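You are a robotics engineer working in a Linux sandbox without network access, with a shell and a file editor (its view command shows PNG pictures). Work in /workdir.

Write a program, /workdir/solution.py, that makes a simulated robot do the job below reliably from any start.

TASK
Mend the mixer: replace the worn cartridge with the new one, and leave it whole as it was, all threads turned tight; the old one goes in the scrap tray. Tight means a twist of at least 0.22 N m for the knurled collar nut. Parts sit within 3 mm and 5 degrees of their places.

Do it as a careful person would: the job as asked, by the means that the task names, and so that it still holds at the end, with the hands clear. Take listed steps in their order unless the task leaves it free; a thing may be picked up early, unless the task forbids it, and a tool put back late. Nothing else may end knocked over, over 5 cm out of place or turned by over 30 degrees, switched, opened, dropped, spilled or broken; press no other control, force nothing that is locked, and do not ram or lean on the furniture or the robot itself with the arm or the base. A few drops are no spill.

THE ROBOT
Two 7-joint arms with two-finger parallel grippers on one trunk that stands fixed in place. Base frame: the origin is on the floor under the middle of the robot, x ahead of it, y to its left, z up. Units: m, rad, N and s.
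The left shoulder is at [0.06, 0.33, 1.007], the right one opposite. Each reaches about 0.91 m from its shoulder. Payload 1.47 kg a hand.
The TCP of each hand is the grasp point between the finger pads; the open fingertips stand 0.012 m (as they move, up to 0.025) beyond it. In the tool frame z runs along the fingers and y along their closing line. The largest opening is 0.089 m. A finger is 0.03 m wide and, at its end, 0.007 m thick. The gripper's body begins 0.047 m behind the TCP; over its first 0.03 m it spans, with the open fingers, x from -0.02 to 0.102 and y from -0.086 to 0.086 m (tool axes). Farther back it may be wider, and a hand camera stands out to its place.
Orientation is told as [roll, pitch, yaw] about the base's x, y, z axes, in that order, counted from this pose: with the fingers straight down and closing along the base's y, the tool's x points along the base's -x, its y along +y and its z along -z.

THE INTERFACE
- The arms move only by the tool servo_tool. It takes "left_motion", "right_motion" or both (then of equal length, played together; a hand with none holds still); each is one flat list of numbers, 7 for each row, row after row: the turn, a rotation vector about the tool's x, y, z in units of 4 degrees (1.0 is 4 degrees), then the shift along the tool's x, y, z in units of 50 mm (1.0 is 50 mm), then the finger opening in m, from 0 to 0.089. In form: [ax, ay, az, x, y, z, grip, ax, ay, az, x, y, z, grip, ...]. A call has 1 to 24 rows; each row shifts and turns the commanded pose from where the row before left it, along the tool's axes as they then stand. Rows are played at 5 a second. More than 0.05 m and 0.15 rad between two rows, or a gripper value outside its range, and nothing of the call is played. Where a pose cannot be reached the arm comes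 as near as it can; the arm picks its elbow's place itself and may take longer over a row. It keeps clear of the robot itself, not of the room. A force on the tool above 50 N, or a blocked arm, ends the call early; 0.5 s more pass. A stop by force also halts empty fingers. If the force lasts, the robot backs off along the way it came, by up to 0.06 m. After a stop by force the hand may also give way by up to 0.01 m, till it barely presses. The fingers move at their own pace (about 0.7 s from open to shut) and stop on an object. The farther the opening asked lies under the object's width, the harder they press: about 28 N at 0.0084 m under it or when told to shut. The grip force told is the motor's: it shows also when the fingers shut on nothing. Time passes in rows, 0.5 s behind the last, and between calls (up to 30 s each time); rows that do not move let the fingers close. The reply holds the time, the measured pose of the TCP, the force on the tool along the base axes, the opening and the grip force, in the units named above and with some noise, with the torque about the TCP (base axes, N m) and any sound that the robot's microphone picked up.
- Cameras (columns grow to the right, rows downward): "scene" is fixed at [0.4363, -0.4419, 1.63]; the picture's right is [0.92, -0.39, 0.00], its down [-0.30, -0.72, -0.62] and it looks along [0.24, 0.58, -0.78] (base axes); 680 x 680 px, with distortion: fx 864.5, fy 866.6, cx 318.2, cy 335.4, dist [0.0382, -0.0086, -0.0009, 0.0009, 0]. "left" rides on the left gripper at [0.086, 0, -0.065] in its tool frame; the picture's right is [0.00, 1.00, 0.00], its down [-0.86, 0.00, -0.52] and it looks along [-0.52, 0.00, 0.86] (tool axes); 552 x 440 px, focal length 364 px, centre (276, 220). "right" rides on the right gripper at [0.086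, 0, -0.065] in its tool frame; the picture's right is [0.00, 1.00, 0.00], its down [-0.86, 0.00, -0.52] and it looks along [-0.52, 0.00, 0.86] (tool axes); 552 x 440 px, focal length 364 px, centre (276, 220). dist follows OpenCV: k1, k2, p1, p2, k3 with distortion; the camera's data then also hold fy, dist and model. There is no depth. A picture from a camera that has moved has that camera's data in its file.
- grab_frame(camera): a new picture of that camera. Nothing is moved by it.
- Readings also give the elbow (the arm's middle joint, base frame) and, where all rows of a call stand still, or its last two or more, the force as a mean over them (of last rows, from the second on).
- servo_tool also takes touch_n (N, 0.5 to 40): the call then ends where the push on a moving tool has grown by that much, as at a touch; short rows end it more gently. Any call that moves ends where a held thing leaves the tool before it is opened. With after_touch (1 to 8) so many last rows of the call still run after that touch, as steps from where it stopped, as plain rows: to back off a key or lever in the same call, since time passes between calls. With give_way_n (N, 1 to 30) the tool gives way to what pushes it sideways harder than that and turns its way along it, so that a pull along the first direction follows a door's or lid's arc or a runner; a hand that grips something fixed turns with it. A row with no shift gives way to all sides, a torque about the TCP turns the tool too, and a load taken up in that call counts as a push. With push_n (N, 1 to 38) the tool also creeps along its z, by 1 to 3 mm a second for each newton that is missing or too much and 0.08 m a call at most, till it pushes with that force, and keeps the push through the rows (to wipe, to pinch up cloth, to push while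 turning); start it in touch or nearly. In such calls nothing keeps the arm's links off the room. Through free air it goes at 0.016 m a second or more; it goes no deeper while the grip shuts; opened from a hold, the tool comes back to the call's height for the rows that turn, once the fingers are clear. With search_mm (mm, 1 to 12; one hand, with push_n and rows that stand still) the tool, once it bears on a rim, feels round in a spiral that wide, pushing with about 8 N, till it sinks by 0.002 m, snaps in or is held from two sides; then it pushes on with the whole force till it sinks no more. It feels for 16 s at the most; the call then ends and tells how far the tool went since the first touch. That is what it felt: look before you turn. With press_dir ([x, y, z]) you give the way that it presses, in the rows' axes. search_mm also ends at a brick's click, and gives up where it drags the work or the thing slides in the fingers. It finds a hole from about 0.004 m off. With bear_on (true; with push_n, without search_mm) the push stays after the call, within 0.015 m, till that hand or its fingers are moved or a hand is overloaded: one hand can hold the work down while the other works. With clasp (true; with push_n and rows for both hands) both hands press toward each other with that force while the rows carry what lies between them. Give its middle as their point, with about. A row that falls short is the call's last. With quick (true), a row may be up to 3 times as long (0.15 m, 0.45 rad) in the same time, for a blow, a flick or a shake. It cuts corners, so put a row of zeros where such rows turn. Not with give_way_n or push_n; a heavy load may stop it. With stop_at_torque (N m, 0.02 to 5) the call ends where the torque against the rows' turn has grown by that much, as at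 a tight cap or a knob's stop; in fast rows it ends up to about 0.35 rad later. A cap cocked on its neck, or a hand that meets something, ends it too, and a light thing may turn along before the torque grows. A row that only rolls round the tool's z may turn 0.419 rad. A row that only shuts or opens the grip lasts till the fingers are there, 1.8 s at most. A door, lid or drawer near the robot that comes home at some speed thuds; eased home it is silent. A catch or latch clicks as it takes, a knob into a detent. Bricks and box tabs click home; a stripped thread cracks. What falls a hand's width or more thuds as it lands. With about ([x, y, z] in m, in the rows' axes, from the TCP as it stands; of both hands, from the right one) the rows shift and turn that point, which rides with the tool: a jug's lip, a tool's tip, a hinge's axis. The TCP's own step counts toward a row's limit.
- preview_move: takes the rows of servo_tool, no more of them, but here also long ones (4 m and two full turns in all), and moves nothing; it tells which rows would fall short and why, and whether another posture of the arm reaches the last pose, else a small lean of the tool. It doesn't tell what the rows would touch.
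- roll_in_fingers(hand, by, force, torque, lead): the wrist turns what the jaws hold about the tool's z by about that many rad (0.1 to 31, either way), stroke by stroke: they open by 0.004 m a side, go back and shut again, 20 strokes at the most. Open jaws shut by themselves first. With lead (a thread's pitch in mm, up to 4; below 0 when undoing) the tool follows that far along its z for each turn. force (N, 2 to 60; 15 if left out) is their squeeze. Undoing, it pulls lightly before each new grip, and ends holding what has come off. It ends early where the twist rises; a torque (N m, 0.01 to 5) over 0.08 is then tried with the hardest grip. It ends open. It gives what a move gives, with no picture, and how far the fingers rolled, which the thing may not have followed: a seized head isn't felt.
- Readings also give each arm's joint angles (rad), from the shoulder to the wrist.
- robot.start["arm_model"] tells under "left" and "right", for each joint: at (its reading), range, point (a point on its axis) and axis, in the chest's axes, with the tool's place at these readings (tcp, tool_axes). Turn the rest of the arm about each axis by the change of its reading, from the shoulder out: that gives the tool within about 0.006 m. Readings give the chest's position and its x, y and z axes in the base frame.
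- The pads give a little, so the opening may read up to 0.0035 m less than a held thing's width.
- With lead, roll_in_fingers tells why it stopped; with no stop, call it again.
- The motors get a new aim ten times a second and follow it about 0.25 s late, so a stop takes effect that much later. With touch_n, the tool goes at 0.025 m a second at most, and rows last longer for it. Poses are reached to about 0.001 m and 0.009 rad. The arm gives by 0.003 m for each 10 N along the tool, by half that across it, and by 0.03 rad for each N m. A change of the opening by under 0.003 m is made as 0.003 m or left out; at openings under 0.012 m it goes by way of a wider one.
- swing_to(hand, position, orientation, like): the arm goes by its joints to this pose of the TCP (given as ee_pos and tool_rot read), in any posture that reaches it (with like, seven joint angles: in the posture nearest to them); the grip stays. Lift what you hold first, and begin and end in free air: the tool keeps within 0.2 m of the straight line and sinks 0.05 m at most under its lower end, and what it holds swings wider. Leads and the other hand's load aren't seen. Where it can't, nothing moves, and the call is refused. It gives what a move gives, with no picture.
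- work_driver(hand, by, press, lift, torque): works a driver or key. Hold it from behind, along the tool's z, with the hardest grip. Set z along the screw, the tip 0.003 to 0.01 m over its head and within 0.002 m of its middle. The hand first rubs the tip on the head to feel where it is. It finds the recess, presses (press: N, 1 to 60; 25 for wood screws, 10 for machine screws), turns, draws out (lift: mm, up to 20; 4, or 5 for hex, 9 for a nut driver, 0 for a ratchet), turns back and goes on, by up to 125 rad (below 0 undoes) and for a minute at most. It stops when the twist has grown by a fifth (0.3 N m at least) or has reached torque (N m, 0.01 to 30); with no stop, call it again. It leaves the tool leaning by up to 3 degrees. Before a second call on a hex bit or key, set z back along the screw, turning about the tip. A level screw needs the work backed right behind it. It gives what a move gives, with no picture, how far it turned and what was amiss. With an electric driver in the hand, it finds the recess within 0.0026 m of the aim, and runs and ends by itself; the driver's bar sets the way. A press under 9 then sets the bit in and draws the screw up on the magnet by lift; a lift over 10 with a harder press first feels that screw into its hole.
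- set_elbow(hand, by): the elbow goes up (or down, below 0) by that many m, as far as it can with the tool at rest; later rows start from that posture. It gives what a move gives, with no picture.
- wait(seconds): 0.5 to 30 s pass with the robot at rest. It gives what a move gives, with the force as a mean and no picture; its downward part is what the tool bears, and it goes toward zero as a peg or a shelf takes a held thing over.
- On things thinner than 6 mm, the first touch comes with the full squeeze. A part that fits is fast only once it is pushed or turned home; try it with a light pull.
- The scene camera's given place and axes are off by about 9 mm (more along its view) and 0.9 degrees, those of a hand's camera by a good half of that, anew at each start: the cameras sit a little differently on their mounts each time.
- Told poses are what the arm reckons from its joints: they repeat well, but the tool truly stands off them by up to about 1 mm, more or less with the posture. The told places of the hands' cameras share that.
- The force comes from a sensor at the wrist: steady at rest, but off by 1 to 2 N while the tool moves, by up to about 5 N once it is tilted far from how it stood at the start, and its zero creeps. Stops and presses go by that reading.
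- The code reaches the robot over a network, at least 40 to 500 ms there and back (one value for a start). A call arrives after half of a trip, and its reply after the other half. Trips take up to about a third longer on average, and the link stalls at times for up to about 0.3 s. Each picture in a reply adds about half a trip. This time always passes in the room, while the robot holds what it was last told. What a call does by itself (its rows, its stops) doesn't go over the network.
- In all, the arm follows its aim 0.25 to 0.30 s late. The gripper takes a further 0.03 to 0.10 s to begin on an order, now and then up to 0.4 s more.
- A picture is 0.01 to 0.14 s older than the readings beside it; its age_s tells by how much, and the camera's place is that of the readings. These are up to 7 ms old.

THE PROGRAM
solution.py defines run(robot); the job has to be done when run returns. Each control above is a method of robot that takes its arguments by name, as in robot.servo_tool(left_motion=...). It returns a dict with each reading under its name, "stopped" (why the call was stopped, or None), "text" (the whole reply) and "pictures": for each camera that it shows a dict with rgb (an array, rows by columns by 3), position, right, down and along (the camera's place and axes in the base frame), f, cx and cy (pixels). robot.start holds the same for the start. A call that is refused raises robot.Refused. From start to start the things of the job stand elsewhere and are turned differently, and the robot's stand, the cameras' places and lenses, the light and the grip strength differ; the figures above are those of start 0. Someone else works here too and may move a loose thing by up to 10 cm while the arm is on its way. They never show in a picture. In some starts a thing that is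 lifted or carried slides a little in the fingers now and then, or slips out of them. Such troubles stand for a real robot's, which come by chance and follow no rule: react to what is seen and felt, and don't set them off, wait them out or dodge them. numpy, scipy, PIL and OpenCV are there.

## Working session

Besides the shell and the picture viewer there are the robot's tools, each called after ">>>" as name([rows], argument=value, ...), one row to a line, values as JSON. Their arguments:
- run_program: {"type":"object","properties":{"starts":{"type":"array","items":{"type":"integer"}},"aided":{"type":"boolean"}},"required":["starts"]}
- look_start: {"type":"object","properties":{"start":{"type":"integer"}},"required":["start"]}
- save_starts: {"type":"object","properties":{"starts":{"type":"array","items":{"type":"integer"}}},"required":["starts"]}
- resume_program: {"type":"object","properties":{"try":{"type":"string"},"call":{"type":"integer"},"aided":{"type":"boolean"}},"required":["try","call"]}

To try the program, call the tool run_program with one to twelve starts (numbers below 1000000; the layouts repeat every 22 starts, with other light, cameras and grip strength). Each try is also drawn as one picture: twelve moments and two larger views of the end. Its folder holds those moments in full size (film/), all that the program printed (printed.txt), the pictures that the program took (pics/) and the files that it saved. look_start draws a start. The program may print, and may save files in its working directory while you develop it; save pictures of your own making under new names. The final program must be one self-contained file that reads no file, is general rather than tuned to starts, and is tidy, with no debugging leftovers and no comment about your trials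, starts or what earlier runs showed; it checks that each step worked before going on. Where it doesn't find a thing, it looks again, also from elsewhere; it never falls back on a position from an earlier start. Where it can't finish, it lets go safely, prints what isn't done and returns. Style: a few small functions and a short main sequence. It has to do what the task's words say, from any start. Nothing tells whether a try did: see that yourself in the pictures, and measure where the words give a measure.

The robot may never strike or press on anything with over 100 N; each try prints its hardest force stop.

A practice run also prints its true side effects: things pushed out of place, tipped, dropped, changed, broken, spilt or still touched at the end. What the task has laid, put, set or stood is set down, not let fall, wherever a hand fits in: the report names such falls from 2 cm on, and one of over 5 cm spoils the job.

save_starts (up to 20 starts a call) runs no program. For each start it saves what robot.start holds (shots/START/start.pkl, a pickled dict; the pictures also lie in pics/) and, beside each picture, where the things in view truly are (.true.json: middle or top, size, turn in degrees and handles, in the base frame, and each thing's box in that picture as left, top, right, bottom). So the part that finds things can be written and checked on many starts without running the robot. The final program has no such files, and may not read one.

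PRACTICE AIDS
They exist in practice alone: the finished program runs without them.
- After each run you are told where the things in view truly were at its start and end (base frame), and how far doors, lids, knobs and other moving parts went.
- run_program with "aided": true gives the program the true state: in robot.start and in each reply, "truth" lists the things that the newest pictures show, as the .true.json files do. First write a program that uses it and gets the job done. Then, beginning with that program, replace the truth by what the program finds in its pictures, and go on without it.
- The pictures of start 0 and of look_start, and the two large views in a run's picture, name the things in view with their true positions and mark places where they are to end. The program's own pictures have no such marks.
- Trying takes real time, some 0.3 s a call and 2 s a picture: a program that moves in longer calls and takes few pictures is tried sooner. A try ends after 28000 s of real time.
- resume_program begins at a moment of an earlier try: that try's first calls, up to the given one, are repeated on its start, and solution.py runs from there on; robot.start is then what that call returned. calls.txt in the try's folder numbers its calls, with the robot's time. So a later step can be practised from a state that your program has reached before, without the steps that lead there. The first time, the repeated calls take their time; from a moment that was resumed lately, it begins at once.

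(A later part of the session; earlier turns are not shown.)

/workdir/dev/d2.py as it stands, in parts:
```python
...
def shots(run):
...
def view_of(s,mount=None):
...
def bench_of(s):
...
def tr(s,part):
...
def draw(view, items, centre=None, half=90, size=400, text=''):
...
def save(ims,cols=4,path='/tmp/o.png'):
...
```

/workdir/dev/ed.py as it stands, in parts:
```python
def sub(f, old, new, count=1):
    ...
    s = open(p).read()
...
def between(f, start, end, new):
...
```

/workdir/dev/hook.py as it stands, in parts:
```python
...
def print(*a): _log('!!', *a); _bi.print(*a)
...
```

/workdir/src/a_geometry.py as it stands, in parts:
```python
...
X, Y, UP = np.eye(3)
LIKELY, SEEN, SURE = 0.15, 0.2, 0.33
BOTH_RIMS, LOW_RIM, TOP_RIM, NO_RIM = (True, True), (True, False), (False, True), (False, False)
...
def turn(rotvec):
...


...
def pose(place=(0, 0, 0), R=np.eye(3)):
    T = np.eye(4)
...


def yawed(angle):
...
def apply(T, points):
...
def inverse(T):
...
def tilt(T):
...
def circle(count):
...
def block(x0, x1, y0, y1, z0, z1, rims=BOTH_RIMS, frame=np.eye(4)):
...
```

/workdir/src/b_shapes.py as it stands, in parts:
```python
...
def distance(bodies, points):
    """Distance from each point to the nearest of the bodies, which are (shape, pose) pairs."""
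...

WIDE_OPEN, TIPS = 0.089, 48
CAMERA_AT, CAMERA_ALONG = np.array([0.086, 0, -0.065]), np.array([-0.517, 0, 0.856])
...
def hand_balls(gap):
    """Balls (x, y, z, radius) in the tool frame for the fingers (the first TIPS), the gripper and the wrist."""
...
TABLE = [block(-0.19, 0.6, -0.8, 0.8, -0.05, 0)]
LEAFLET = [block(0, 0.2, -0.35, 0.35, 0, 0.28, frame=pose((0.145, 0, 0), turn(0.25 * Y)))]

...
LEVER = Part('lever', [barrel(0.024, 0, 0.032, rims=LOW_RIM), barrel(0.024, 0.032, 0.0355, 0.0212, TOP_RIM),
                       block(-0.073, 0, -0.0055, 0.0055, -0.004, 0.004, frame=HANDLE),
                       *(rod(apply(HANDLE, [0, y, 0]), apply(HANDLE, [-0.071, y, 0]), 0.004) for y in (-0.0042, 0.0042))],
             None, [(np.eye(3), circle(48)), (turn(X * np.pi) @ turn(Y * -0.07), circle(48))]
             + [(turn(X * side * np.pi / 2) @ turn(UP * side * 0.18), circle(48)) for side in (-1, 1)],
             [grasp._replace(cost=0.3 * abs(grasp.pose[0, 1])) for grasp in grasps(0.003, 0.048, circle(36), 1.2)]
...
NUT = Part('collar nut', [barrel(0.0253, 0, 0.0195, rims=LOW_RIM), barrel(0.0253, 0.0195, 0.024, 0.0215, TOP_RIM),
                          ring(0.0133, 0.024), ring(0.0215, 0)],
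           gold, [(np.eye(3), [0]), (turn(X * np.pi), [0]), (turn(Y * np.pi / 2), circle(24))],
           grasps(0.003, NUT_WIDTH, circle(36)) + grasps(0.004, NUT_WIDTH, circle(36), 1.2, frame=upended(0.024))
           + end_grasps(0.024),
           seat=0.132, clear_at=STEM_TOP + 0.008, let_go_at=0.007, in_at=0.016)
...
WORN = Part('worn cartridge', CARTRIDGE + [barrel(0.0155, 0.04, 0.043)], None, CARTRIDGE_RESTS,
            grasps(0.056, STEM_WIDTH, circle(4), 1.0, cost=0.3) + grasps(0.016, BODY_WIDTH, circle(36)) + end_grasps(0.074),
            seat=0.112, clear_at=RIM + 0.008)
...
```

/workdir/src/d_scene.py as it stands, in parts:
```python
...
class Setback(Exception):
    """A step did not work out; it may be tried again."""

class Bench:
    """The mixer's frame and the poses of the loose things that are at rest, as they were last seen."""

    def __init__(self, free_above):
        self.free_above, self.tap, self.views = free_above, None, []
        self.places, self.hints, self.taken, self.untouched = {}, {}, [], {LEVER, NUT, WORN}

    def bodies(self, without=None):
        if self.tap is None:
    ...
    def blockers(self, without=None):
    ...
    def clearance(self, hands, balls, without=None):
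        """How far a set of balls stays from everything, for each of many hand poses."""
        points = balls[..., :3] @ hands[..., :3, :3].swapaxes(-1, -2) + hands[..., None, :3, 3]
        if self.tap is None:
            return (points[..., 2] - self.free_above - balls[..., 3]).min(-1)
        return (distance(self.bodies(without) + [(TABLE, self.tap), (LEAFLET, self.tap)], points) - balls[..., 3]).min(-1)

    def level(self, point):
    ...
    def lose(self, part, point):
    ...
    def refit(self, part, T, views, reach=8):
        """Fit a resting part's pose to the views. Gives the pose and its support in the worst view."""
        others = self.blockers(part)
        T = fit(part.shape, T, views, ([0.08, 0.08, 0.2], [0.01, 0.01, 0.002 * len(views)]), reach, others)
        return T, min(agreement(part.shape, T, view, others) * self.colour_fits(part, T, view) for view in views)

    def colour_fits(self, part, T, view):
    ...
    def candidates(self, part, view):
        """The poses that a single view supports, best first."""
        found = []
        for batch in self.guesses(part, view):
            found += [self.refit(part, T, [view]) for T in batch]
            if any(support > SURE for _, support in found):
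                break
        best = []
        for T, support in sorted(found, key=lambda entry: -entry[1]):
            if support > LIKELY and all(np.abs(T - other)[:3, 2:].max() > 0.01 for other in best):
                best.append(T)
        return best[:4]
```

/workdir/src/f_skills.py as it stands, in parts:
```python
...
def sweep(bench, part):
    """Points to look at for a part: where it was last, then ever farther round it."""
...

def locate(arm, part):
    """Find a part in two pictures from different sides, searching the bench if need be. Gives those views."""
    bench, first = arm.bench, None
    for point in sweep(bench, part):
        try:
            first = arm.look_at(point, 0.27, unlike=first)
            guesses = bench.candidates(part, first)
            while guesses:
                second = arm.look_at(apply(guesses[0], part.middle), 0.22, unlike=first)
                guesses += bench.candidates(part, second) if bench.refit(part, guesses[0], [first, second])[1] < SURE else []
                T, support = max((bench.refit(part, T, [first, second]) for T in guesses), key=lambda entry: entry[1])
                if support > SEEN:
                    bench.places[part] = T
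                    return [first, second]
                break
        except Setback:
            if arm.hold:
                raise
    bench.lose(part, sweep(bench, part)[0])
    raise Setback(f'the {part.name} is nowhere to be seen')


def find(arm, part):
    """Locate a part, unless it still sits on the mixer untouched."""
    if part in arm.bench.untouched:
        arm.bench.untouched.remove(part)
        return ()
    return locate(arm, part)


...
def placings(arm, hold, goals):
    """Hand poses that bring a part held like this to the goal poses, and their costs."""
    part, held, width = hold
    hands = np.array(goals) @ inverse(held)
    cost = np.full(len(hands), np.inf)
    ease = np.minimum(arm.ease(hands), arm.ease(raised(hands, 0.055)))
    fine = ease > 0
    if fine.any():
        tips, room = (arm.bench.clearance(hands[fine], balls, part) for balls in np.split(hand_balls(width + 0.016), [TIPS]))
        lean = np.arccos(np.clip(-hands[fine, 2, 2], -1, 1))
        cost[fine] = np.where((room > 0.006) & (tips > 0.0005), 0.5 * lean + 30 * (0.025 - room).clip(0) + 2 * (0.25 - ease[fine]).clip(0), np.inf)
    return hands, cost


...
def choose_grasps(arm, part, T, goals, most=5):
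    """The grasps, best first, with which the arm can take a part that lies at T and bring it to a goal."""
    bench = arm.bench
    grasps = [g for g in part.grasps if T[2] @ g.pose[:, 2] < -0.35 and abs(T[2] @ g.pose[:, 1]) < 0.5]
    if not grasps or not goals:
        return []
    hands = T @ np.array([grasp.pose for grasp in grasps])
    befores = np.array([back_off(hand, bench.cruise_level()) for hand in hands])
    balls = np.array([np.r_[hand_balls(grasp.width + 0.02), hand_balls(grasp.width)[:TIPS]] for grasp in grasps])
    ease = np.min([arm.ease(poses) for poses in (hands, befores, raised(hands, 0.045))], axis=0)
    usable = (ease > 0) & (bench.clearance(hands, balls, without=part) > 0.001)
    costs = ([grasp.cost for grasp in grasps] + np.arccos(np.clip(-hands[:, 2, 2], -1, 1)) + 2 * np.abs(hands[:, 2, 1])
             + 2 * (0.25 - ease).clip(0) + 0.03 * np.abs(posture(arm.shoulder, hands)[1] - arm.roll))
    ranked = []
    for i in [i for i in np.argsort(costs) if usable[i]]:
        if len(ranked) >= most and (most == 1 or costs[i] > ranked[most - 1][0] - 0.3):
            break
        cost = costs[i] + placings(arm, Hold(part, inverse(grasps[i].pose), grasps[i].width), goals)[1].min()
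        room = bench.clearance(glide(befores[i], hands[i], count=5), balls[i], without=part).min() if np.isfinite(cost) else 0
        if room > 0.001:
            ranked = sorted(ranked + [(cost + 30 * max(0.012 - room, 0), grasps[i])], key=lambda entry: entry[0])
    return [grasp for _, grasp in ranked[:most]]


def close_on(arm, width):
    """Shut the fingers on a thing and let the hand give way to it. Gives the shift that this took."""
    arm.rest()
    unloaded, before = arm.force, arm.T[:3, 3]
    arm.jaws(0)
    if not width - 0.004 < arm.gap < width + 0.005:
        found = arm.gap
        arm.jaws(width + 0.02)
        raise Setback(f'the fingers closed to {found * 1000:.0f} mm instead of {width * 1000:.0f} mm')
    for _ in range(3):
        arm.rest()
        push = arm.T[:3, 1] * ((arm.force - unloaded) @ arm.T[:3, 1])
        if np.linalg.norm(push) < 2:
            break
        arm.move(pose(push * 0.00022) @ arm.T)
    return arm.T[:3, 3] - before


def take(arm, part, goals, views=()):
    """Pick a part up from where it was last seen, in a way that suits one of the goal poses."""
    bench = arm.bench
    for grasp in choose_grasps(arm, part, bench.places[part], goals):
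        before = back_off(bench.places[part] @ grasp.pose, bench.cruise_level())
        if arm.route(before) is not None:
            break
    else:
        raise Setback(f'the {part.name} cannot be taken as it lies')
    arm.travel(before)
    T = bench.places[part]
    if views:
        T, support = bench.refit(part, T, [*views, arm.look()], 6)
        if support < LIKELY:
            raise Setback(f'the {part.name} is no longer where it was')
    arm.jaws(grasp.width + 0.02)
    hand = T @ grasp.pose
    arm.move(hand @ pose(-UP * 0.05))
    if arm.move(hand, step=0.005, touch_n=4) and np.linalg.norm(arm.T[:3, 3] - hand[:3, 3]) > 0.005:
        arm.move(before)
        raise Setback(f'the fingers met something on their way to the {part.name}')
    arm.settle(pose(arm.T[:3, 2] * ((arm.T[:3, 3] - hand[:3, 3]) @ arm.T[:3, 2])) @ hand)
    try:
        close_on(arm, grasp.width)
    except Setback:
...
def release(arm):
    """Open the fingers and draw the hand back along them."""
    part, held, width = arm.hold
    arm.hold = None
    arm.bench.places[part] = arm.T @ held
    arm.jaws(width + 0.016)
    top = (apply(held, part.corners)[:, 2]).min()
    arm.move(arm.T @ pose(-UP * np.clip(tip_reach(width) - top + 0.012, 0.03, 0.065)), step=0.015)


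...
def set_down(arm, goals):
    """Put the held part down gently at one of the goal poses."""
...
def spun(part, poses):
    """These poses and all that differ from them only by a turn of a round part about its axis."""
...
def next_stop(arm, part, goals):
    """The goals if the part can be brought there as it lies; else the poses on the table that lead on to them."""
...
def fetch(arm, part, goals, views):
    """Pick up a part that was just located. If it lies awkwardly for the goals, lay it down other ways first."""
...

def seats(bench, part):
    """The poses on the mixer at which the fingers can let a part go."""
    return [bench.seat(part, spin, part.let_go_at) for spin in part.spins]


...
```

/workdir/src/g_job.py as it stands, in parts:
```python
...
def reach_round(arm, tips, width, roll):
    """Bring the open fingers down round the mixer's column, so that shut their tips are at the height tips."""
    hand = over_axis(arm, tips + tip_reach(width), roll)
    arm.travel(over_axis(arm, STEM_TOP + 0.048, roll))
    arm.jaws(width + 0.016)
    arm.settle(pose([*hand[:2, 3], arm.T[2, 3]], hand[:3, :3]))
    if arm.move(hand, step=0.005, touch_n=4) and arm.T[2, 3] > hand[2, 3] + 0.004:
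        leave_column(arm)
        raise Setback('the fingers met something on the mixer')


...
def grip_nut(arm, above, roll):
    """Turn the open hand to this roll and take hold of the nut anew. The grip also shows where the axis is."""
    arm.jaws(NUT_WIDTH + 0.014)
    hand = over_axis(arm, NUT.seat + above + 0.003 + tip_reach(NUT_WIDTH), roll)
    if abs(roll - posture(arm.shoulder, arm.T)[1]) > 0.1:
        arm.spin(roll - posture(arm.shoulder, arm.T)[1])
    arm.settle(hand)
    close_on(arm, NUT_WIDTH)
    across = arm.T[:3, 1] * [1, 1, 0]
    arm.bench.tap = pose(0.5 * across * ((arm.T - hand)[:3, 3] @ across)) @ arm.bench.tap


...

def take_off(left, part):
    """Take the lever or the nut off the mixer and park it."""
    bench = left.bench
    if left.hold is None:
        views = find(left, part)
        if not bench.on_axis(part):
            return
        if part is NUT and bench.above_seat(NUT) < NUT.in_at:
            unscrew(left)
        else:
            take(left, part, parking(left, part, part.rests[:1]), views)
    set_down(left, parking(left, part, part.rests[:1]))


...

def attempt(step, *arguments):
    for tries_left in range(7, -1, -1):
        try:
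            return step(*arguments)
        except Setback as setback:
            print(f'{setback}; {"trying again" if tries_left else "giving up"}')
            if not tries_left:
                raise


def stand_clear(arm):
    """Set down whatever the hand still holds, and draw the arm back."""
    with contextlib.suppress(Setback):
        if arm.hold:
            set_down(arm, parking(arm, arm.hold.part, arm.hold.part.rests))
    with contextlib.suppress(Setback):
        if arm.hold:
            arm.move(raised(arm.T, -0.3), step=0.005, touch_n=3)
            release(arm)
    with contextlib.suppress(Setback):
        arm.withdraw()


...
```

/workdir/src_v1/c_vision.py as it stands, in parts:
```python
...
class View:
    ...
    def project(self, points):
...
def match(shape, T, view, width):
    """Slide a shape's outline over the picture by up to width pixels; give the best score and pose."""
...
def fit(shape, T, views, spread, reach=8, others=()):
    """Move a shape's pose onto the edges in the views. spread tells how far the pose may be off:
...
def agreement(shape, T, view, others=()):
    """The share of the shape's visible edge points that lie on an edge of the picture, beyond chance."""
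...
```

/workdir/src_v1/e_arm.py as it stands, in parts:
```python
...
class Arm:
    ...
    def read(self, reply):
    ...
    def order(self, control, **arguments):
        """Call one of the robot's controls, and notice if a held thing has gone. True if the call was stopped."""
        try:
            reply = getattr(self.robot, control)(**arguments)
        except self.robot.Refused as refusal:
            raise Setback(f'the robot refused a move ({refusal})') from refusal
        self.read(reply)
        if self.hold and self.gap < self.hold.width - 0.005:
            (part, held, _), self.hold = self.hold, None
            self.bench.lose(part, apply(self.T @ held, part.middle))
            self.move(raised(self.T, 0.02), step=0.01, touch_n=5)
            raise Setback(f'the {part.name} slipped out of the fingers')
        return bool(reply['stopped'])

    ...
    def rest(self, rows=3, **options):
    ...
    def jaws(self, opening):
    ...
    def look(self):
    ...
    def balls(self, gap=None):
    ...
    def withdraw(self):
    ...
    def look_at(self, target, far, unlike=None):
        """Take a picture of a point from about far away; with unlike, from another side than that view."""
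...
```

>>> run_program(starts=[60,61,62,63,64,65], aided=true)

```text
start 60: the program ran to its end; ended at 1315 s after 646 calls; force stops 0; side effects: tap worn on the floor; tap worn was dropped, not set down; tap lever was dropped, not set down; tap collar was dropped, not set down; picture: runs/028_start60/film.png
truly, at the start (base frame, m): new cartridge middle [0.59, 0.311, 0.777], turned -139.0 degrees; knurled collar nut middle [0.68, 0.07, 0.884], turned -90.0 degrees; tap lever middle [0.644, 0.07, 0.921], turned -90.0 degrees; scrap tray inside top [0.755, -0.162, 0.756], turned -90.0 degrees
truly, at the end (base frame, m): new cartridge middle [0.577, 0.313, 0.776], turned -127.0 degrees; knurled collar nut middle [0.696, 0.232, 0.764], turned -159.0 degrees; tap lever middle [0.611, 0.361, 0.774], turned -43.0 degrees; scrap tray inside top [0.756, -0.168, 0.756], turned -87.0 degrees
the lever slipped out of the fingers; trying again
the collar nut slipped out of the fingers; trying again
the worn cartridge slipped out of the fingers; trying again
the worn cartridge is nowhere to be seen; trying again
the worn cartridge is nowhere to be seen; trying again
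the worn cartridge is nowhere to be seen; trying again
the worn cartridge is nowhere to be seen; trying again
the worn cartridge is nowhere to be seen; trying again
the worn cartridge is nowhere to be seen; trying again
the worn cartridge is nowhere to be seen; giving up
not done: scrapping the worn cartridge, drawing the right arm back, fitting the new cartridge, tightening the collar nut, refitting the lever

start 61: the program ran to its end; ended at 978 s after 594 calls; force stops 0; side effects: none; picture: runs/028_start61/film.png
truly, at the start (base frame, m): new cartridge middle [0.718, 0.207, 0.789], turned 62.0 degrees; knurled collar nut middle [0.68, 0.07, 0.884], turned -90.0 degrees; tap lever middle [0.644, 0.07, 0.921], turned -90.0 degrees; scrap tray inside top [0.755, -0.162, 0.756], turned -90.0 degrees
truly, at the end (base frame, m): knurled collar nut middle [0.68, 0.07, 0.885], turned 126.0 degrees; tap lever middle [0.644, 0.07, 0.921], turned -89.0 degrees; worn cartridge middle [0.761, -0.163, 0.793], turned -105.0 degrees; scrap tray inside top [0.755, -0.162, 0.756], turned -90.0 degrees
the lever slipped out of the fingers; trying again
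the collar nut slipped out of the fingers; trying again
the worn cartridge slipped out of the fingers; trying again
the new cartridge slipped out of the fingers; trying again
the collar nut slipped out of the fingers; trying again
the collar nut slipped out of the fingers; trying again
the lever slipped out of the fingers; trying again

start 62: the program ran to its end; ended at 1095 s after 619 calls; force stops 0; side effects: tap worn was dropped, not set down; picture: runs/028_start62/film.png
truly, at the start (base frame, m): new cartridge middle [0.659, 0.219, 0.789], turned -127.0 degrees; knurled collar nut middle [0.68, 0.07, 0.884], turned -90.0 degrees; tap lever middle [0.644, 0.07, 0.921], turned -90.0 degrees; scrap tray inside top [0.755, -0.162, 0.756], turned -90.0 degrees
truly, at the end (base frame, m): knurled collar nut middle [0.68, 0.07, 0.885], turned 72.0 degrees; tap lever middle [0.644, 0.071, 0.921], turned -91.0 degrees; worn cartridge middle [0.736, -0.147, 0.774], turned -179.0 degrees; scrap tray inside top [0.755, -0.162, 0.756], turned -90.0 degrees
the lever slipped out of the fingers; trying again
the collar nut slipped out of the fingers; trying again
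the worn cartridge slipped out of the fingers; trying again
the new cartridge slipped out of the fingers; trying again
the collar nut slipped out of the fingers; trying again
the lever is no longer where it was; trying again
the lever slipped out of the fingers; trying again

start 63: the program ran to its end; ended at 1589 s after 579 calls; force stops 0; side effects: tap worn was dropped, not set down; tap lever was dropped, not set down; tap collar was dropped, not set down; picture: runs/028_start63/film.png
truly, at the start (base frame, m): new cartridge middle [0.561, 0.283, 0.757], turned -93.0 degrees; knurled collar nut middle [0.68, 0.07, 0.884], turned -90.0 degrees; tap lever middle [0.644, 0.07, 0.921], turned -90.0 degrees; scrap tray inside top [0.755, -0.162, 0.756], turned -90.0 degrees
truly, at the end (base frame, m): new cartridge middle [0.544, 0.291, 0.757], turned -98.0 degrees; knurled collar nut middle [0.558, 0.244, 0.765], turned -48.0 degrees
the lever slipped out of the fingers; trying again
the lever is nowhere to be seen; trying again
the lever is nowhere to be seen; trying again
the lever is nowhere to be seen; trying again
the collar nut slipped out of the fingers; trying again
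the worn cartridge slipped out of the fingers; trying again
the worn cartridge cannot be taken as it lies; trying again
the worn cartridge cannot be taken as it lies; trying again
the worn cartridge cannot be taken as it lies; trying again
the worn cartridge cannot be taken as it lies; trying again
the worn cartridge cannot be taken as it lies; trying again
the worn cartridge cannot be taken as it lies; trying again
the worn cartridge cannot be taken as it lies; giving up
not done: scrapping the worn cartridge, drawing the right arm back, fitting the new cartridge, tightening the collar nut, refitting the lever

start 64: the program ran to its end; ended at 1131 s after 616 calls; force stops 0; side effects: tap cartridge on the floor; picture: runs/028_start64/film.png
truly, at the start (base frame, m): new cartridge middle [0.569, 0.221, 0.777], turned 58.0 degrees; knurled collar nut middle [0.68, 0.07, 0.884], turned -90.0 degrees; tap lever middle [0.644, 0.07, 0.921], turned -90.0 degrees; scrap tray inside top [0.755, -0.162, 0.756], turned -90.0 degrees
truly, at the end (base frame, m): tap lever middle [0.659, 0.566, 0.757], turned -16.0 degrees; worn cartridge middle [0.757, -0.16, 0.793], turned -45.0 degrees; scrap tray inside top [0.755, -0.163, 0.756], turned -90.0 degrees
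the lever slipped out of the fingers; trying again
the collar nut slipped out of the fingers; trying again
the worn cartridge slipped out of the fingers; trying again
the new cartridge slipped out of the fingers; trying again
the new cartridge is nowhere to be seen; trying again
the new cartridge is nowhere to be seen; trying again
the new cartridge is nowhere to be seen; trying again
the new cartridge is nowhere to be seen; trying again
the new cartridge is nowhere to be seen; trying again
the new cartridge is nowhere to be seen; trying again
the new cartridge is nowhere to be seen; giving up
not done: fitting the new cartridge, tightening the collar nut, refitting the lever

start 65: the program ran to its end; ended at 766 s after 403 calls; force stops 0; side effects: tap worn was dropped, not set down; picture: runs/028_start65/film.png
truly, at the start (base frame, m): new cartridge middle [0.627, 0.232, 0.789], turned 93.0 degrees; knurled collar nut middle [0.68, 0.07, 0.884], turned -90.0 degrees; tap lever middle [0.644, 0.07, 0.921], turned -90.0 degrees; scrap tray inside top [0.755, -0.162, 0.756], turned -90.0 degrees
truly, at the end (base frame, m): new cartridge middle [0.627, 0.232, 0.789], turned 93.0 degrees; knurled collar nut middle [0.693, 0.213, 0.764], turned -160.0 degrees
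the lever slipped out of the fingers; trying again
the collar nut slipped out of the fingers; trying again
the worn cartridge slipped out of the fingers; trying again
the worn cartridge cannot be taken as it lies; trying again
the worn cartridge cannot be taken as it lies; trying again
the worn cartridge cannot be taken as it lies; trying again
the worn cartridge cannot be taken as it lies; trying again
the worn cartridge cannot be taken as it lies; trying again
the worn cartridge cannot be taken as it lies; trying again
the worn cartridge cannot be taken as it lies; giving up
not done: scrapping the worn cartridge, drawing the right arm back, fitting the new cartridge, tightening the collar nut, refitting the lever
```

```bash
cd /workdir; cat > dev/drops <<'E'
#!/bin/bash
for d in /workdir/runs/$1*; do echo "== ${d##*/}"; sed 's/  */ /g' $d/log.txt | awk '/DROP/{sub(/DROP /,""); printf "\n%s", $0; w=1; next} w&&/locate/&&!/scrap/{printf " -> %s %s %s %s %s %s %s", $3,$5,$6,$7,$8,$9,$NF; w=0} /next_stop.*stop [0-9]/{printf " STOP"} /!!/&&!/not done/{printf " !%s", ($0~/slipped/?"s":($0~/nowhere/?"N":($0~/cannot be taken/?"C":substr($0,8,50))))}' | sed "s/[()']//g; s/ cartridge//"; echo; done
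E
chmod +x dev/drops; dev/drops 028 | grep -v '^$'
```

```text
== 028_start60
100 lever, False row 9 [0.64 0.46 0.84] !s -> lever [0.611, 0.36, 0.775] y-43 t16 cpu11.5
230 collar nut, False row 4 [0.71 0.32 0.92] !s -> collar [0.696, 0.232, 0.764] y-159 t0 0.56]
301 worn, False row 5 [ 0.73 -0.08 0.95] !s !N !N !N !N !N !N !N
== 028_start61
104 lever, False row 4 [0.65 0.31 0.92] !s -> lever [0.637, 0.208, 0.774] y-63 t0 cpu2.8
242 collar nut, False row 11 [0.62 0.43 0.81] !s -> collar [0.62, 0.429, 0.752] y-156 t0 0.69]
321 worn, False row 0 [0.7 0.01 0.99] !s -> worn true [0.68, 0.07, 0.889] y-87 cpu4.1
438 new, True row 0 [0.71 0.18 0.92] !s -> new true [0.717, 0.205, 0.789] y59 0.53]
562 collar nut, True row 0 [0.63 0.39 0.85] !s -> collar [0.618, 0.428, 0.752] y-154 t0 0.72] !s
836 lever, True row 8 [0.68 0.07 0.98] !s -> lever [0.649, 0.113, 0.812] y-71 t0 0.34] STOP
== 028_start62
105 lever, False row 11 [0.63 0.46 0.81] !s -> lever [0.668, 0.587, 0.757] y-19 t175 cpu5.2
252 collar nut, False row 3 [0.64 0.28 0.92] !s -> collar [0.663, 0.176, 0.802] y-170 t0 cpu3.7
345 worn, False row 9 [ 0.75 -0.16 0.9 ] !s -> worn true [0.736, -0.147, 0.774] y-179 cpu3.2
411 new, True row 0 [0.67 0.18 0.92] !s -> new true [0.625, 0.271, 0.788] y-83 0.38] STOP
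598 collar nut, True row 4 [0.63 0.34 0.89] !s -> collar [0.642, 0.421, 0.752] y157 t180 0.62] STOP STOP !the lever is no longer where it was; trying again
1004 lever, True row 16 [0.66 0.22 0.95] !s -> lever [0.643, 0.221, 0.774] y-37 t0 cpu3.1
== 028_start63
105 lever, False row 7 [0.65 0.43 0.88] !s !N !N !N -> lever [0.669, 0.526, 0.758] y-85 t90 cpu71.8
1286 collar nut, False row 6 [0.62 0.39 0.88] !s -> collar [0.558, 0.244, 0.765] y-48 t91 0.46]
1361 worn, False row 2 [ 0.71 -0.03 0.97] !s -> worn true [0.855, -0.006, 0.777] y-6 0.39] !C !C !C !C !C !C !C
== 028_start64
110 lever, False row 10 [0.64 0.46 0.81] !s -> lever [0.659, 0.566, 0.757] y-16 t175 cpu2.7
262 collar nut, False row 1 [0.69 0.2 0.95] !s -> collar [0.86, 0.284, 0.752] y-101 t180 0.55]
345 worn, False row 7 [ 0.74 -0.12 0.94] !s -> worn true [0.736, -0.072, 0.788] y-98 0.38]
471 new, True row 5 [0.68 0.07 0.95] !s !N !N !N !N !N !N !N
== 028_start65
98 lever, False row 11 [0.64 0.46 0.81] !s -> lever [0.624, 0.45, 0.762] y-42 t0 0.54]
228 collar nut, False row 3 [0.7 0.3 0.93] !s -> collar [0.693, 0.213, 0.764] y-160 t0 0.6]
308 worn, False row 9 [ 0.75 -0.16 0.9 ] !s -> worn true [0.738, -0.07, 0.77] y-180 cpu3.9 !C !C !C !C !C !C !C
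```

```bash
cd /workdir && cat > dev/v1.py <<'E'
exec(open('/workdir/dev/d2.py').read())
ims=[]
for run,part,t0,n in [('028_start63',LEVER,105,2),('028_start63',WORN,1361,2),('028_start65',WORN,308,2),('028_start64',NUT,262,2)]:
    S=shots(run); c=0
    for i,s in enumerate(S):
        if s['t']>t0 and tr(s,part) and c<n:
            t=tr(s,part); v=view_of(s); px=v.project(np.array(t['centre']))
            if np.all((px>30)&(px<v.size-30)) and (part is not LEVER or t['centre'][2]<0.8):
                ims.append(draw(v,[],t['centre'],half=170,size=320,text=f"{run[-2:]} {i} {t['centre']} t{t['tilt']}")); c+=1
save(ims,4)
E
python3 dev/v1.py
```

```text
(no output)
```

View /tmp/o.png

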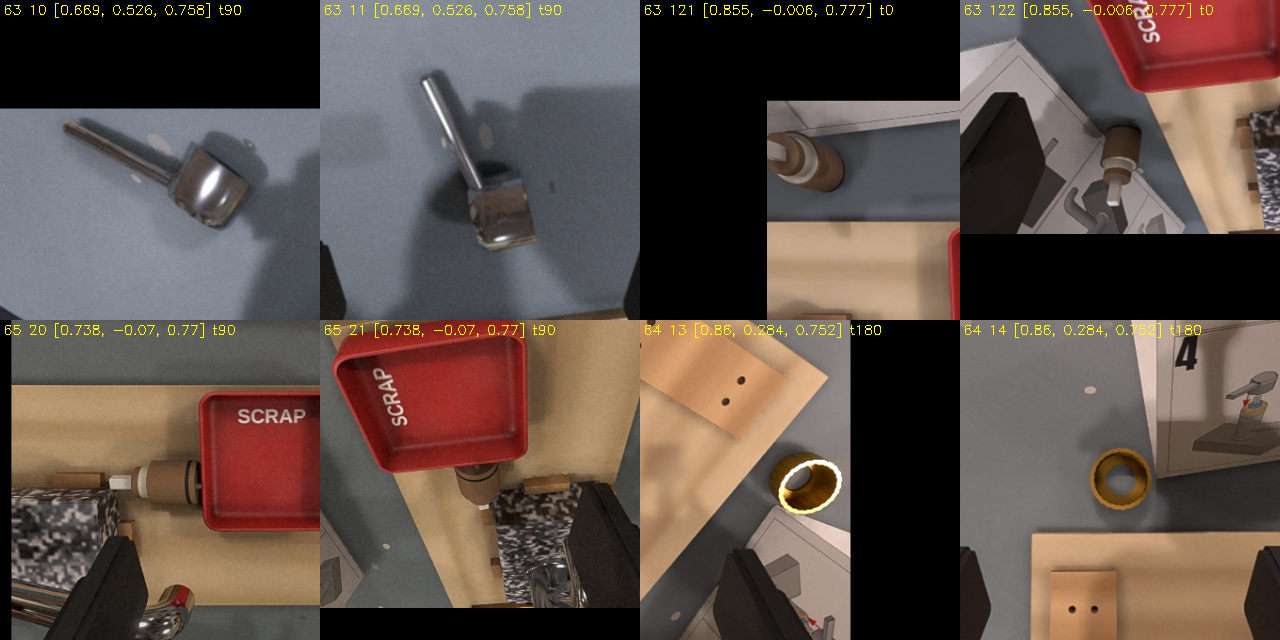

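```bash
cd /workdir && cat > dev/v2.py <<'E'
exec(open('/workdir/dev/d2.py').read())
S=shots('028_start63'); ims=[]
for i in (10,11,12,13):
    s=S[i]; v=view_of(s); b=bench_of(s); t=tr(s,LEVER); c=np.array(t['centre'])
    best=[]
    for k in (2,3):
        for r in LEVER.rests[k]:
            sc,T=match(LEVER.shape,pose([*c[:2],0.74])@r,v,16); best.append((sc,k,T))
    sc,k,T=max(best,key=lambda e:e[0]); T2,sup=b.refit(LEVER,T,[v])
    cands=b.candidates(LEVER,v)
    print(i,v.project(c).round(),k,round(sc,2),round(sup,2),[(apply(T,LEVER.middle).round(3),round(np.degrees(tilt(T))),round(b.refit(LEVER,T,[v])[1],2)) for T in cands[:2]])
    ims.append(draw(v,[(LEVER.shape,T2)],c,half=100,size=320))
save(ims,4)
E
python3 dev/v2.py
```

```text
10 [183.  55.] 3 0.35 0.27 [(array([0.669, 0.526, 0.756]), 86, np.float64(0.27)), (array([0.646, 0.481, 0.757]), 88, np.float64(0.15))]
11 [274. 224.] 3 0.38 0.14 [(array([0.744, 0.361, 0.759]), 99, np.float64(0.15)), (array([0.684, 0.46 , 0.758]), 173, np.float64(0.18))]
12 [447. 172.] 3 0.5 0.35 [(array([0.671, 0.525, 0.756]), 90, np.float64(0.35)), (array([0.673, 0.526, 0.758]), 90, np.float64(0.27))]
13 [273. 222.] 3 0.42 0.19 [(array([0.669, 0.523, 0.757]), 90, np.float64(0.19)), (array([0.683, 0.454, 0.757]), 94, np.float64(0.2))]
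```

View /tmp/o.png

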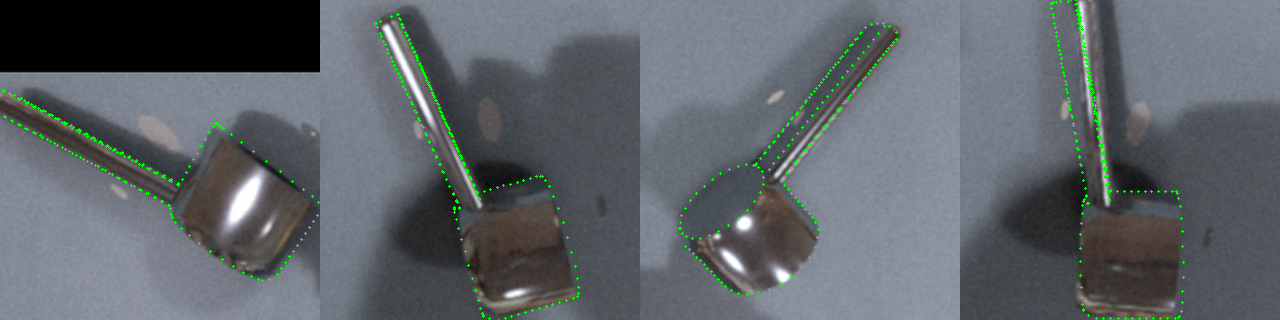

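```bash
cd /workdir && cat > dev/v2.py <<'E'
exec(open('/workdir/dev/d2.py').read())
S=shots('028_start63'); ims=[]
idx=[i for i,s in enumerate(S) if 105<s['t']<1200]
c=np.array([0.669,0.526,0.758]); V=[(i,view_of(S[i])) for i in idx[:45]]
V=[(i,v) for i,v in V if np.all((v.project(c)>70)&(v.project(c)<v.size-70)) and np.linalg.norm(v.eye-c)<0.33]
print([i for i,v in V]); b=bench_of(S[12]); T=b.candidates(LEVER,view_of(S[12]))[0]
for r in (8,4,3): T=fit(LEVER.shape,T,[v for i,v in V],(0.1,0.01),r)
print(apply(T,LEVER.middle),T[2,:],[round(float(agreement(LEVER.shape,T,v)),2) for i,v in V])
pickle.dump((T,[i for i,v in V]),open('/tmp/T.pkl','wb'))
for i,v in V[:3]: ims.append(draw(v,[(LEVER.shape,T)],apply(T,[-0.012,0,0.02]),half=65,size=420))
save(ims,3)
E
python3 dev/v2.py
```

```text
[11, 12, 13, 15, 18, 21, 24, 42, 43, 44, 46, 49, 52, 54]
[0.6694 0.5255 0.7578] [0.1732 0.9849 0.0044 0.7639] [0.1, 0.3, 0.19, 0.14, 0.16, 0.13, 0.09, 0.15, 0.27, 0.17, 0.1, 0.17, 0.13, 0.16]
```

View /tmp/o.png

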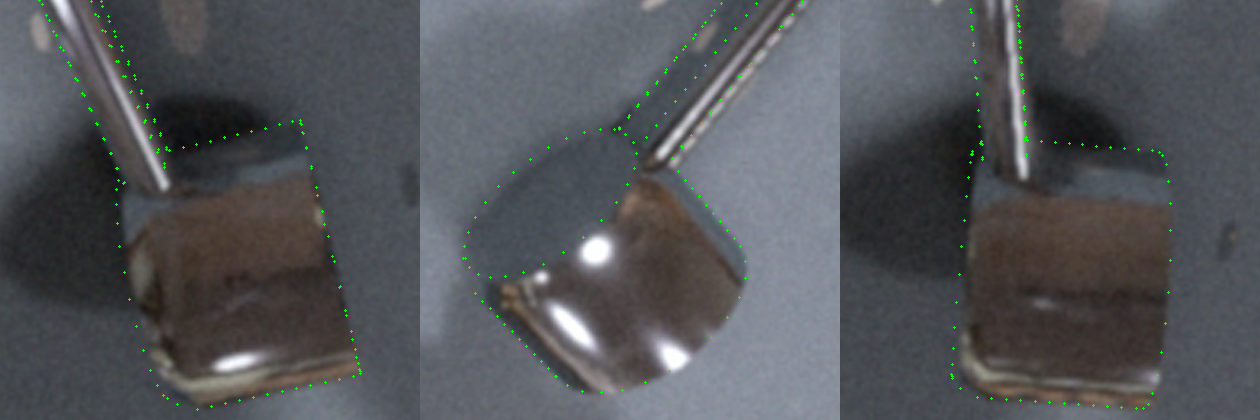

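```bash
cd /workdir && cat > dev/v3.py <<'E'
exec(open('/workdir/dev/d2.py').read())
ims=[]
for run in ['027_start54','027_start55','027_start56','027_start57','027_start59','028_start60','028_start63','028_start64']:
    S=shots(run); tap=S[9]['tap']
    xs,ys=np.meshgrid(np.linspace(-0.25,0.35,240),np.linspace(-0.62,0.62,496))
    P=apply(tap,np.stack([xs,ys,0*xs],-1)); out=np.zeros(xs.shape+(3,),np.uint8); best=np.full(xs.shape,9.)
    for s in S[:2]+S[2:5]+[s for s in S if 'calibrate_right' in s['tag']]:
        v=view_of(s,S[9]['mount'] if s['side']=='left' else None); px=v.project(P).astype(np.float32)
        ok=np.all((px>2)&(px<v.size-[2,70]),-1)&(((P-v.eye)@v.axes[2])>0.05); d=np.linalg.norm((P-v.eye)[...,:2],axis=-1)/(v.eye[2]-0.74)
        m=ok&(d<best); out[m]=cv2.remap(v.rgb,px[...,0],px[...,1],cv2.INTER_LINEAR)[m]; best[m]=d[m]
    for x in (0.145,0.2,-0.19): out[::6,int((x+0.25)*400)]=(0,255,0); out[1::6,int((x+0.25)*400)]=(0,255,0)
    ims.append(cv2.resize(out[::-1],(160,330),interpolation=cv2.INTER_AREA)); ims[-1]=out[::-1]
save(ims,4)
E
python3 dev/v3.py
```

```text
(no output)
```

View /tmp/o.png

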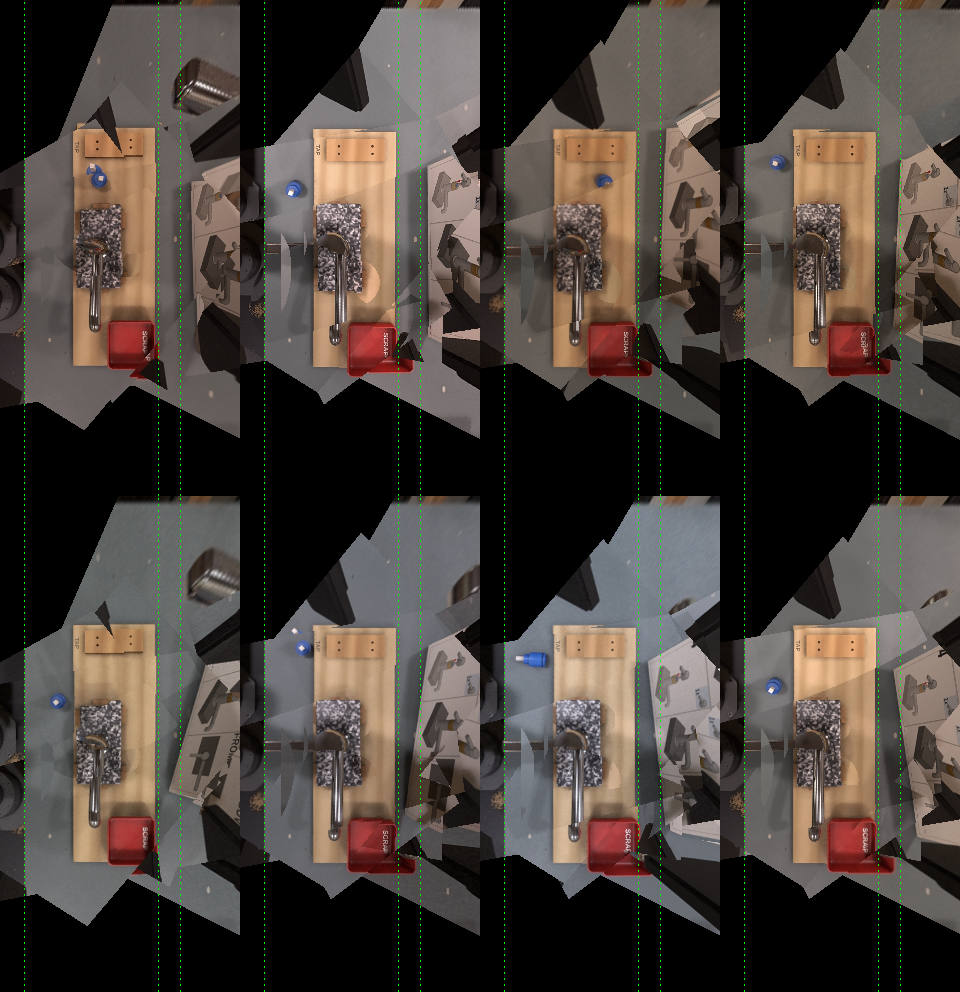

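```bash
cd /workdir && python3 - <<'E'
exec(open('dev/ed.py').read())
sub('a','LIKELY, SEEN, SURE = 0.15, 0.2, 0.33','FAINT, LIKELY, SEEN, SURE = 0.11, 0.15, 0.22, 0.33')
sub('b',"LEAFLET = [block(0, 0.2, -0.35, 0.35, 0, 0.28, frame=pose((0.145, 0, 0), turn(0.25 * Y)))]","LEAFLET = [block(0, 0.2, -0.8, 0.8, 0, 0.28, frame=pose(R=turn(0.25 * Y)))]")
sub('b',"WIDE_OPEN, TIPS = 0.089, 48","WIDE_OPEN, SPARE, TIPS = 0.089, 0.014, 48")
sub('d','''class Bench:''','''class OutOfReach(Setback):
    """An arm cannot see a thing or cannot get at it."""


class Bench:''')
sub('d',"""        self.free_above, self.tap, self.views = free_above, None, []
        self.places, self.hints, self.taken, self.untouched = {}, {}, [], {LEVER, NUT, WORN}
""","""        self.free_above, self.free_depth, self.tap, self.views = free_above, 0.145, None, []
        self.places, self.hints, self.taken = {}, {}, []
        self.untouched, self.fallen = {LEVER, NUT, WORN}, set()

    def note(self, part, T):
        \"\"\"A part was seen at T; so the table is free at least as far back as that.\"\"\"
        self.places[part] = T
        self.free_depth = max(self.free_depth, apply(inverse(self.tap) @ T, part.corners)[:, 0].max() + 0.005)
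""")
sub('d',"""        return (distance(self.bodies(without) + [(TABLE, self.tap), (LEAFLET, self.tap)], points) - balls[..., 3]).min(-1)
""","""        room = [(TABLE, self.tap), (LEAFLET, self.tap @ pose(X * self.free_depth))]
        return (distance(self.bodies(without) + room, points) - balls[..., 3]).min(-1)
""")
sub('d',"""Gives the pose and its support in the worst view.\"\"\"""","""Gives the pose and its mean support.\"\"\"""")
sub('d',"""        return T, min(agreement(part.shape, T, view, others) * self.colour_fits(part, T, view) for view in views)
""","""        supports = [agreement(part.shape, T, view, others) * self.colour_fits(part, T, view) for view in views]
        return T, min(np.exp(np.log(np.clip(supports, 0.01, 1)).mean()), 2.5 * min(supports))
""")
sub('d',"if support > LIKELY and all(","if support > FAINT and all(")
sub('e',"""            self.bench.lose(part, apply(self.T @ held, part.middle))
""","""            self.bench.lose(part, apply(self.T @ held, part.middle))
            self.bench.fallen.add(part)
""")
between('f','def locate','def find','''def sighting(arm, part, first):
    """Look from further sides at what a first view suggests. Gives the best pose's support, that pose and the views."""
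    bench, views = arm.bench, [first]
    guesses, T, support = bench.candidates(part, first), None, 0
    while guesses and support < SEEN and len(views) < 4:
        views.append(arm.look_at(apply(guesses[0], part.middle), 0.22, unlike=views[-1]))
        guesses += bench.candidates(part, views[-1]) if bench.refit(part, guesses[0], views)[1] < SURE else []
        fits = sorted((bench.refit(part, T, views) for T in guesses), key=lambda entry: -entry[1])
        guesses, (T, support) = [T for T, support in fits[:3] if support > FAINT], fits[0]
    return support, T, views


def locate(arm, part):
    """Find a part in pictures from different sides, searching the bench if need be. Gives those views."""
    bench, first, best = arm.bench, None, (FAINT, None, None)
    for point in sweep(bench, part):
        try:
            first = arm.look_at(point, 0.27, unlike=first)
            best = max(best, sighting(arm, part, first), key=lambda entry: entry[0])
        except Setback:
            if arm.hold:
                raise
        if best[0] > SEEN:
            break
    _, T, views = best
    if T is None:
        bench.lose(part, sweep(bench, part)[0])
        raise OutOfReach(f'the {part.name} is nowhere to be seen')
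    bench.note(part, T)
    return views


def check_place(arm, part, views):
    """Take one more picture to make sure that a part still lies where the views showed it."""
    bench, view = arm.bench, arm.look()
    expected = min(0.4 * bench.refit(part, bench.places[part], views, 4)[1], LIKELY)
    T, _ = bench.refit(part, bench.places[part], [*views, view], 6)
    if agreement(part.shape, T, view, bench.blockers(part)) < expected:
        raise Setback(f'the {part.name} is no longer where it was')
    bench.places[part] = T


''')
sub('f',"""    T = bench.places[part]
    if views:
        T, support = bench.refit(part, T, [*views, arm.look()], 6)
        if support < LIKELY:
            raise Setback(f'the {part.name} is no longer where it was')
    arm.jaws(grasp.width + 0.02)
""","""    if views:
        check_place(arm, part, views)
    T = bench.places[part]
    arm.jaws(grasp.width + SPARE)
""")
sub('f',"""        raise Setback(f'the {part.name} cannot be taken as it lies')""","""        raise OutOfReach(f'the {part.name} cannot be taken as it lies')""",0)
sub('f',"""    raise Setback(f'the {part.name} cannot be taken as it lies')""","""    raise OutOfReach(f'the {part.name} cannot be taken as it lies')""",0)
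sub('f',"hand_balls(grasp.width + 0.02)","hand_balls(grasp.width + SPARE)")
sub('f',"hand_balls(width + 0.016)","hand_balls(width + SPARE)")
sub('f',"arm.jaws(width + 0.016)","arm.jaws(width + SPARE)")
sub('f',"arm.jaws(width + 0.02)","arm.jaws(width + SPARE)")
sub('g',"NUT_WIDTH + 0.014","NUT_WIDTH + SPARE",0)
sub('g',"width + 0.016","width + SPARE")
sub('f',"""    arm.bench.places[part] = arm.T @ held
""","""    arm.bench.places[part] = arm.T @ held
    arm.bench.fallen.discard(part)
""")
sub('f',"def seats(bench, part):",'''def hand_over(arm, part):
    """Lay a part in front of the board, where both arms reach."""
    tap = arm.bench.tap
    spots = [pose(apply(tap, [-0.115, y - tap[1, 3], 0])) for y in (0.0, -0.08, 0.08)]
    spot = max(spots, key=lambda T: distance(arm.bench.bodies(part)[2:], T[None, :3, 3]).clip(0, 0.08)[0])
    goals = [spot @ yawed(angle) @ rest[0] for rest in part.rests for angle in circle(12)]
    goals = spun(part, [T for T in goals if np.ptp(apply(T, part.corners)[:, 0]) < 0.085])
    if arm.hold is None:
        fetch(arm, part, goals, locate(arm, part))
    set_down(arm, goals)


def seats(bench, part):''')
sub('g','''def take_off(left, part):''','''def with_help(step, arm, helper, part):
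    """Do a step with one arm. If the part lies out of that arm's reach, the other arm brings it nearer."""
    try:
        step(arm, part)
    except OutOfReach as setback:
        arm.withdraw()
        with contextlib.suppress(Setback):
            attempt(hand_over, helper, part, tries=2)
        stand_clear(helper)
        raise setback


def take_off(left, part):''')
between('g','def attempt','def stand_clear','''def attempt(step, *arguments, tries=6):
    for tries_left in reversed(range(tries)):
        try:
            return step(*arguments)
        except Setback as setback:
            print(f'{setback}; {"trying again" if tries_left else "giving up"}')
            if not tries_left:
                raise


''')
E
grep -n "def with_help" -A3 src/g_job.py | head -3; grep -n "OutOfReach" src/*.py | cut -c1-120
```

```text
171:def with_help(step, arm, helper, part):
172-    """Do a step with one arm. If the part lies out of that arm's reach, the other arm brings it nearer."""
173-    try:
src/d_scene.py:8:class OutOfReach(Setback):
src/f_skills.py:95:        raise OutOfReach(f'the {part.name} is nowhere to be seen')
src/f_skills.py:213:        raise OutOfReach(f'the {part.name} cannot be taken as it lies')
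src/f_skills.py:316:    raise OutOfReach(f'the {part.name} cannot be taken as it lies')
src/g_job.py:175:    except OutOfReach as setback:
```

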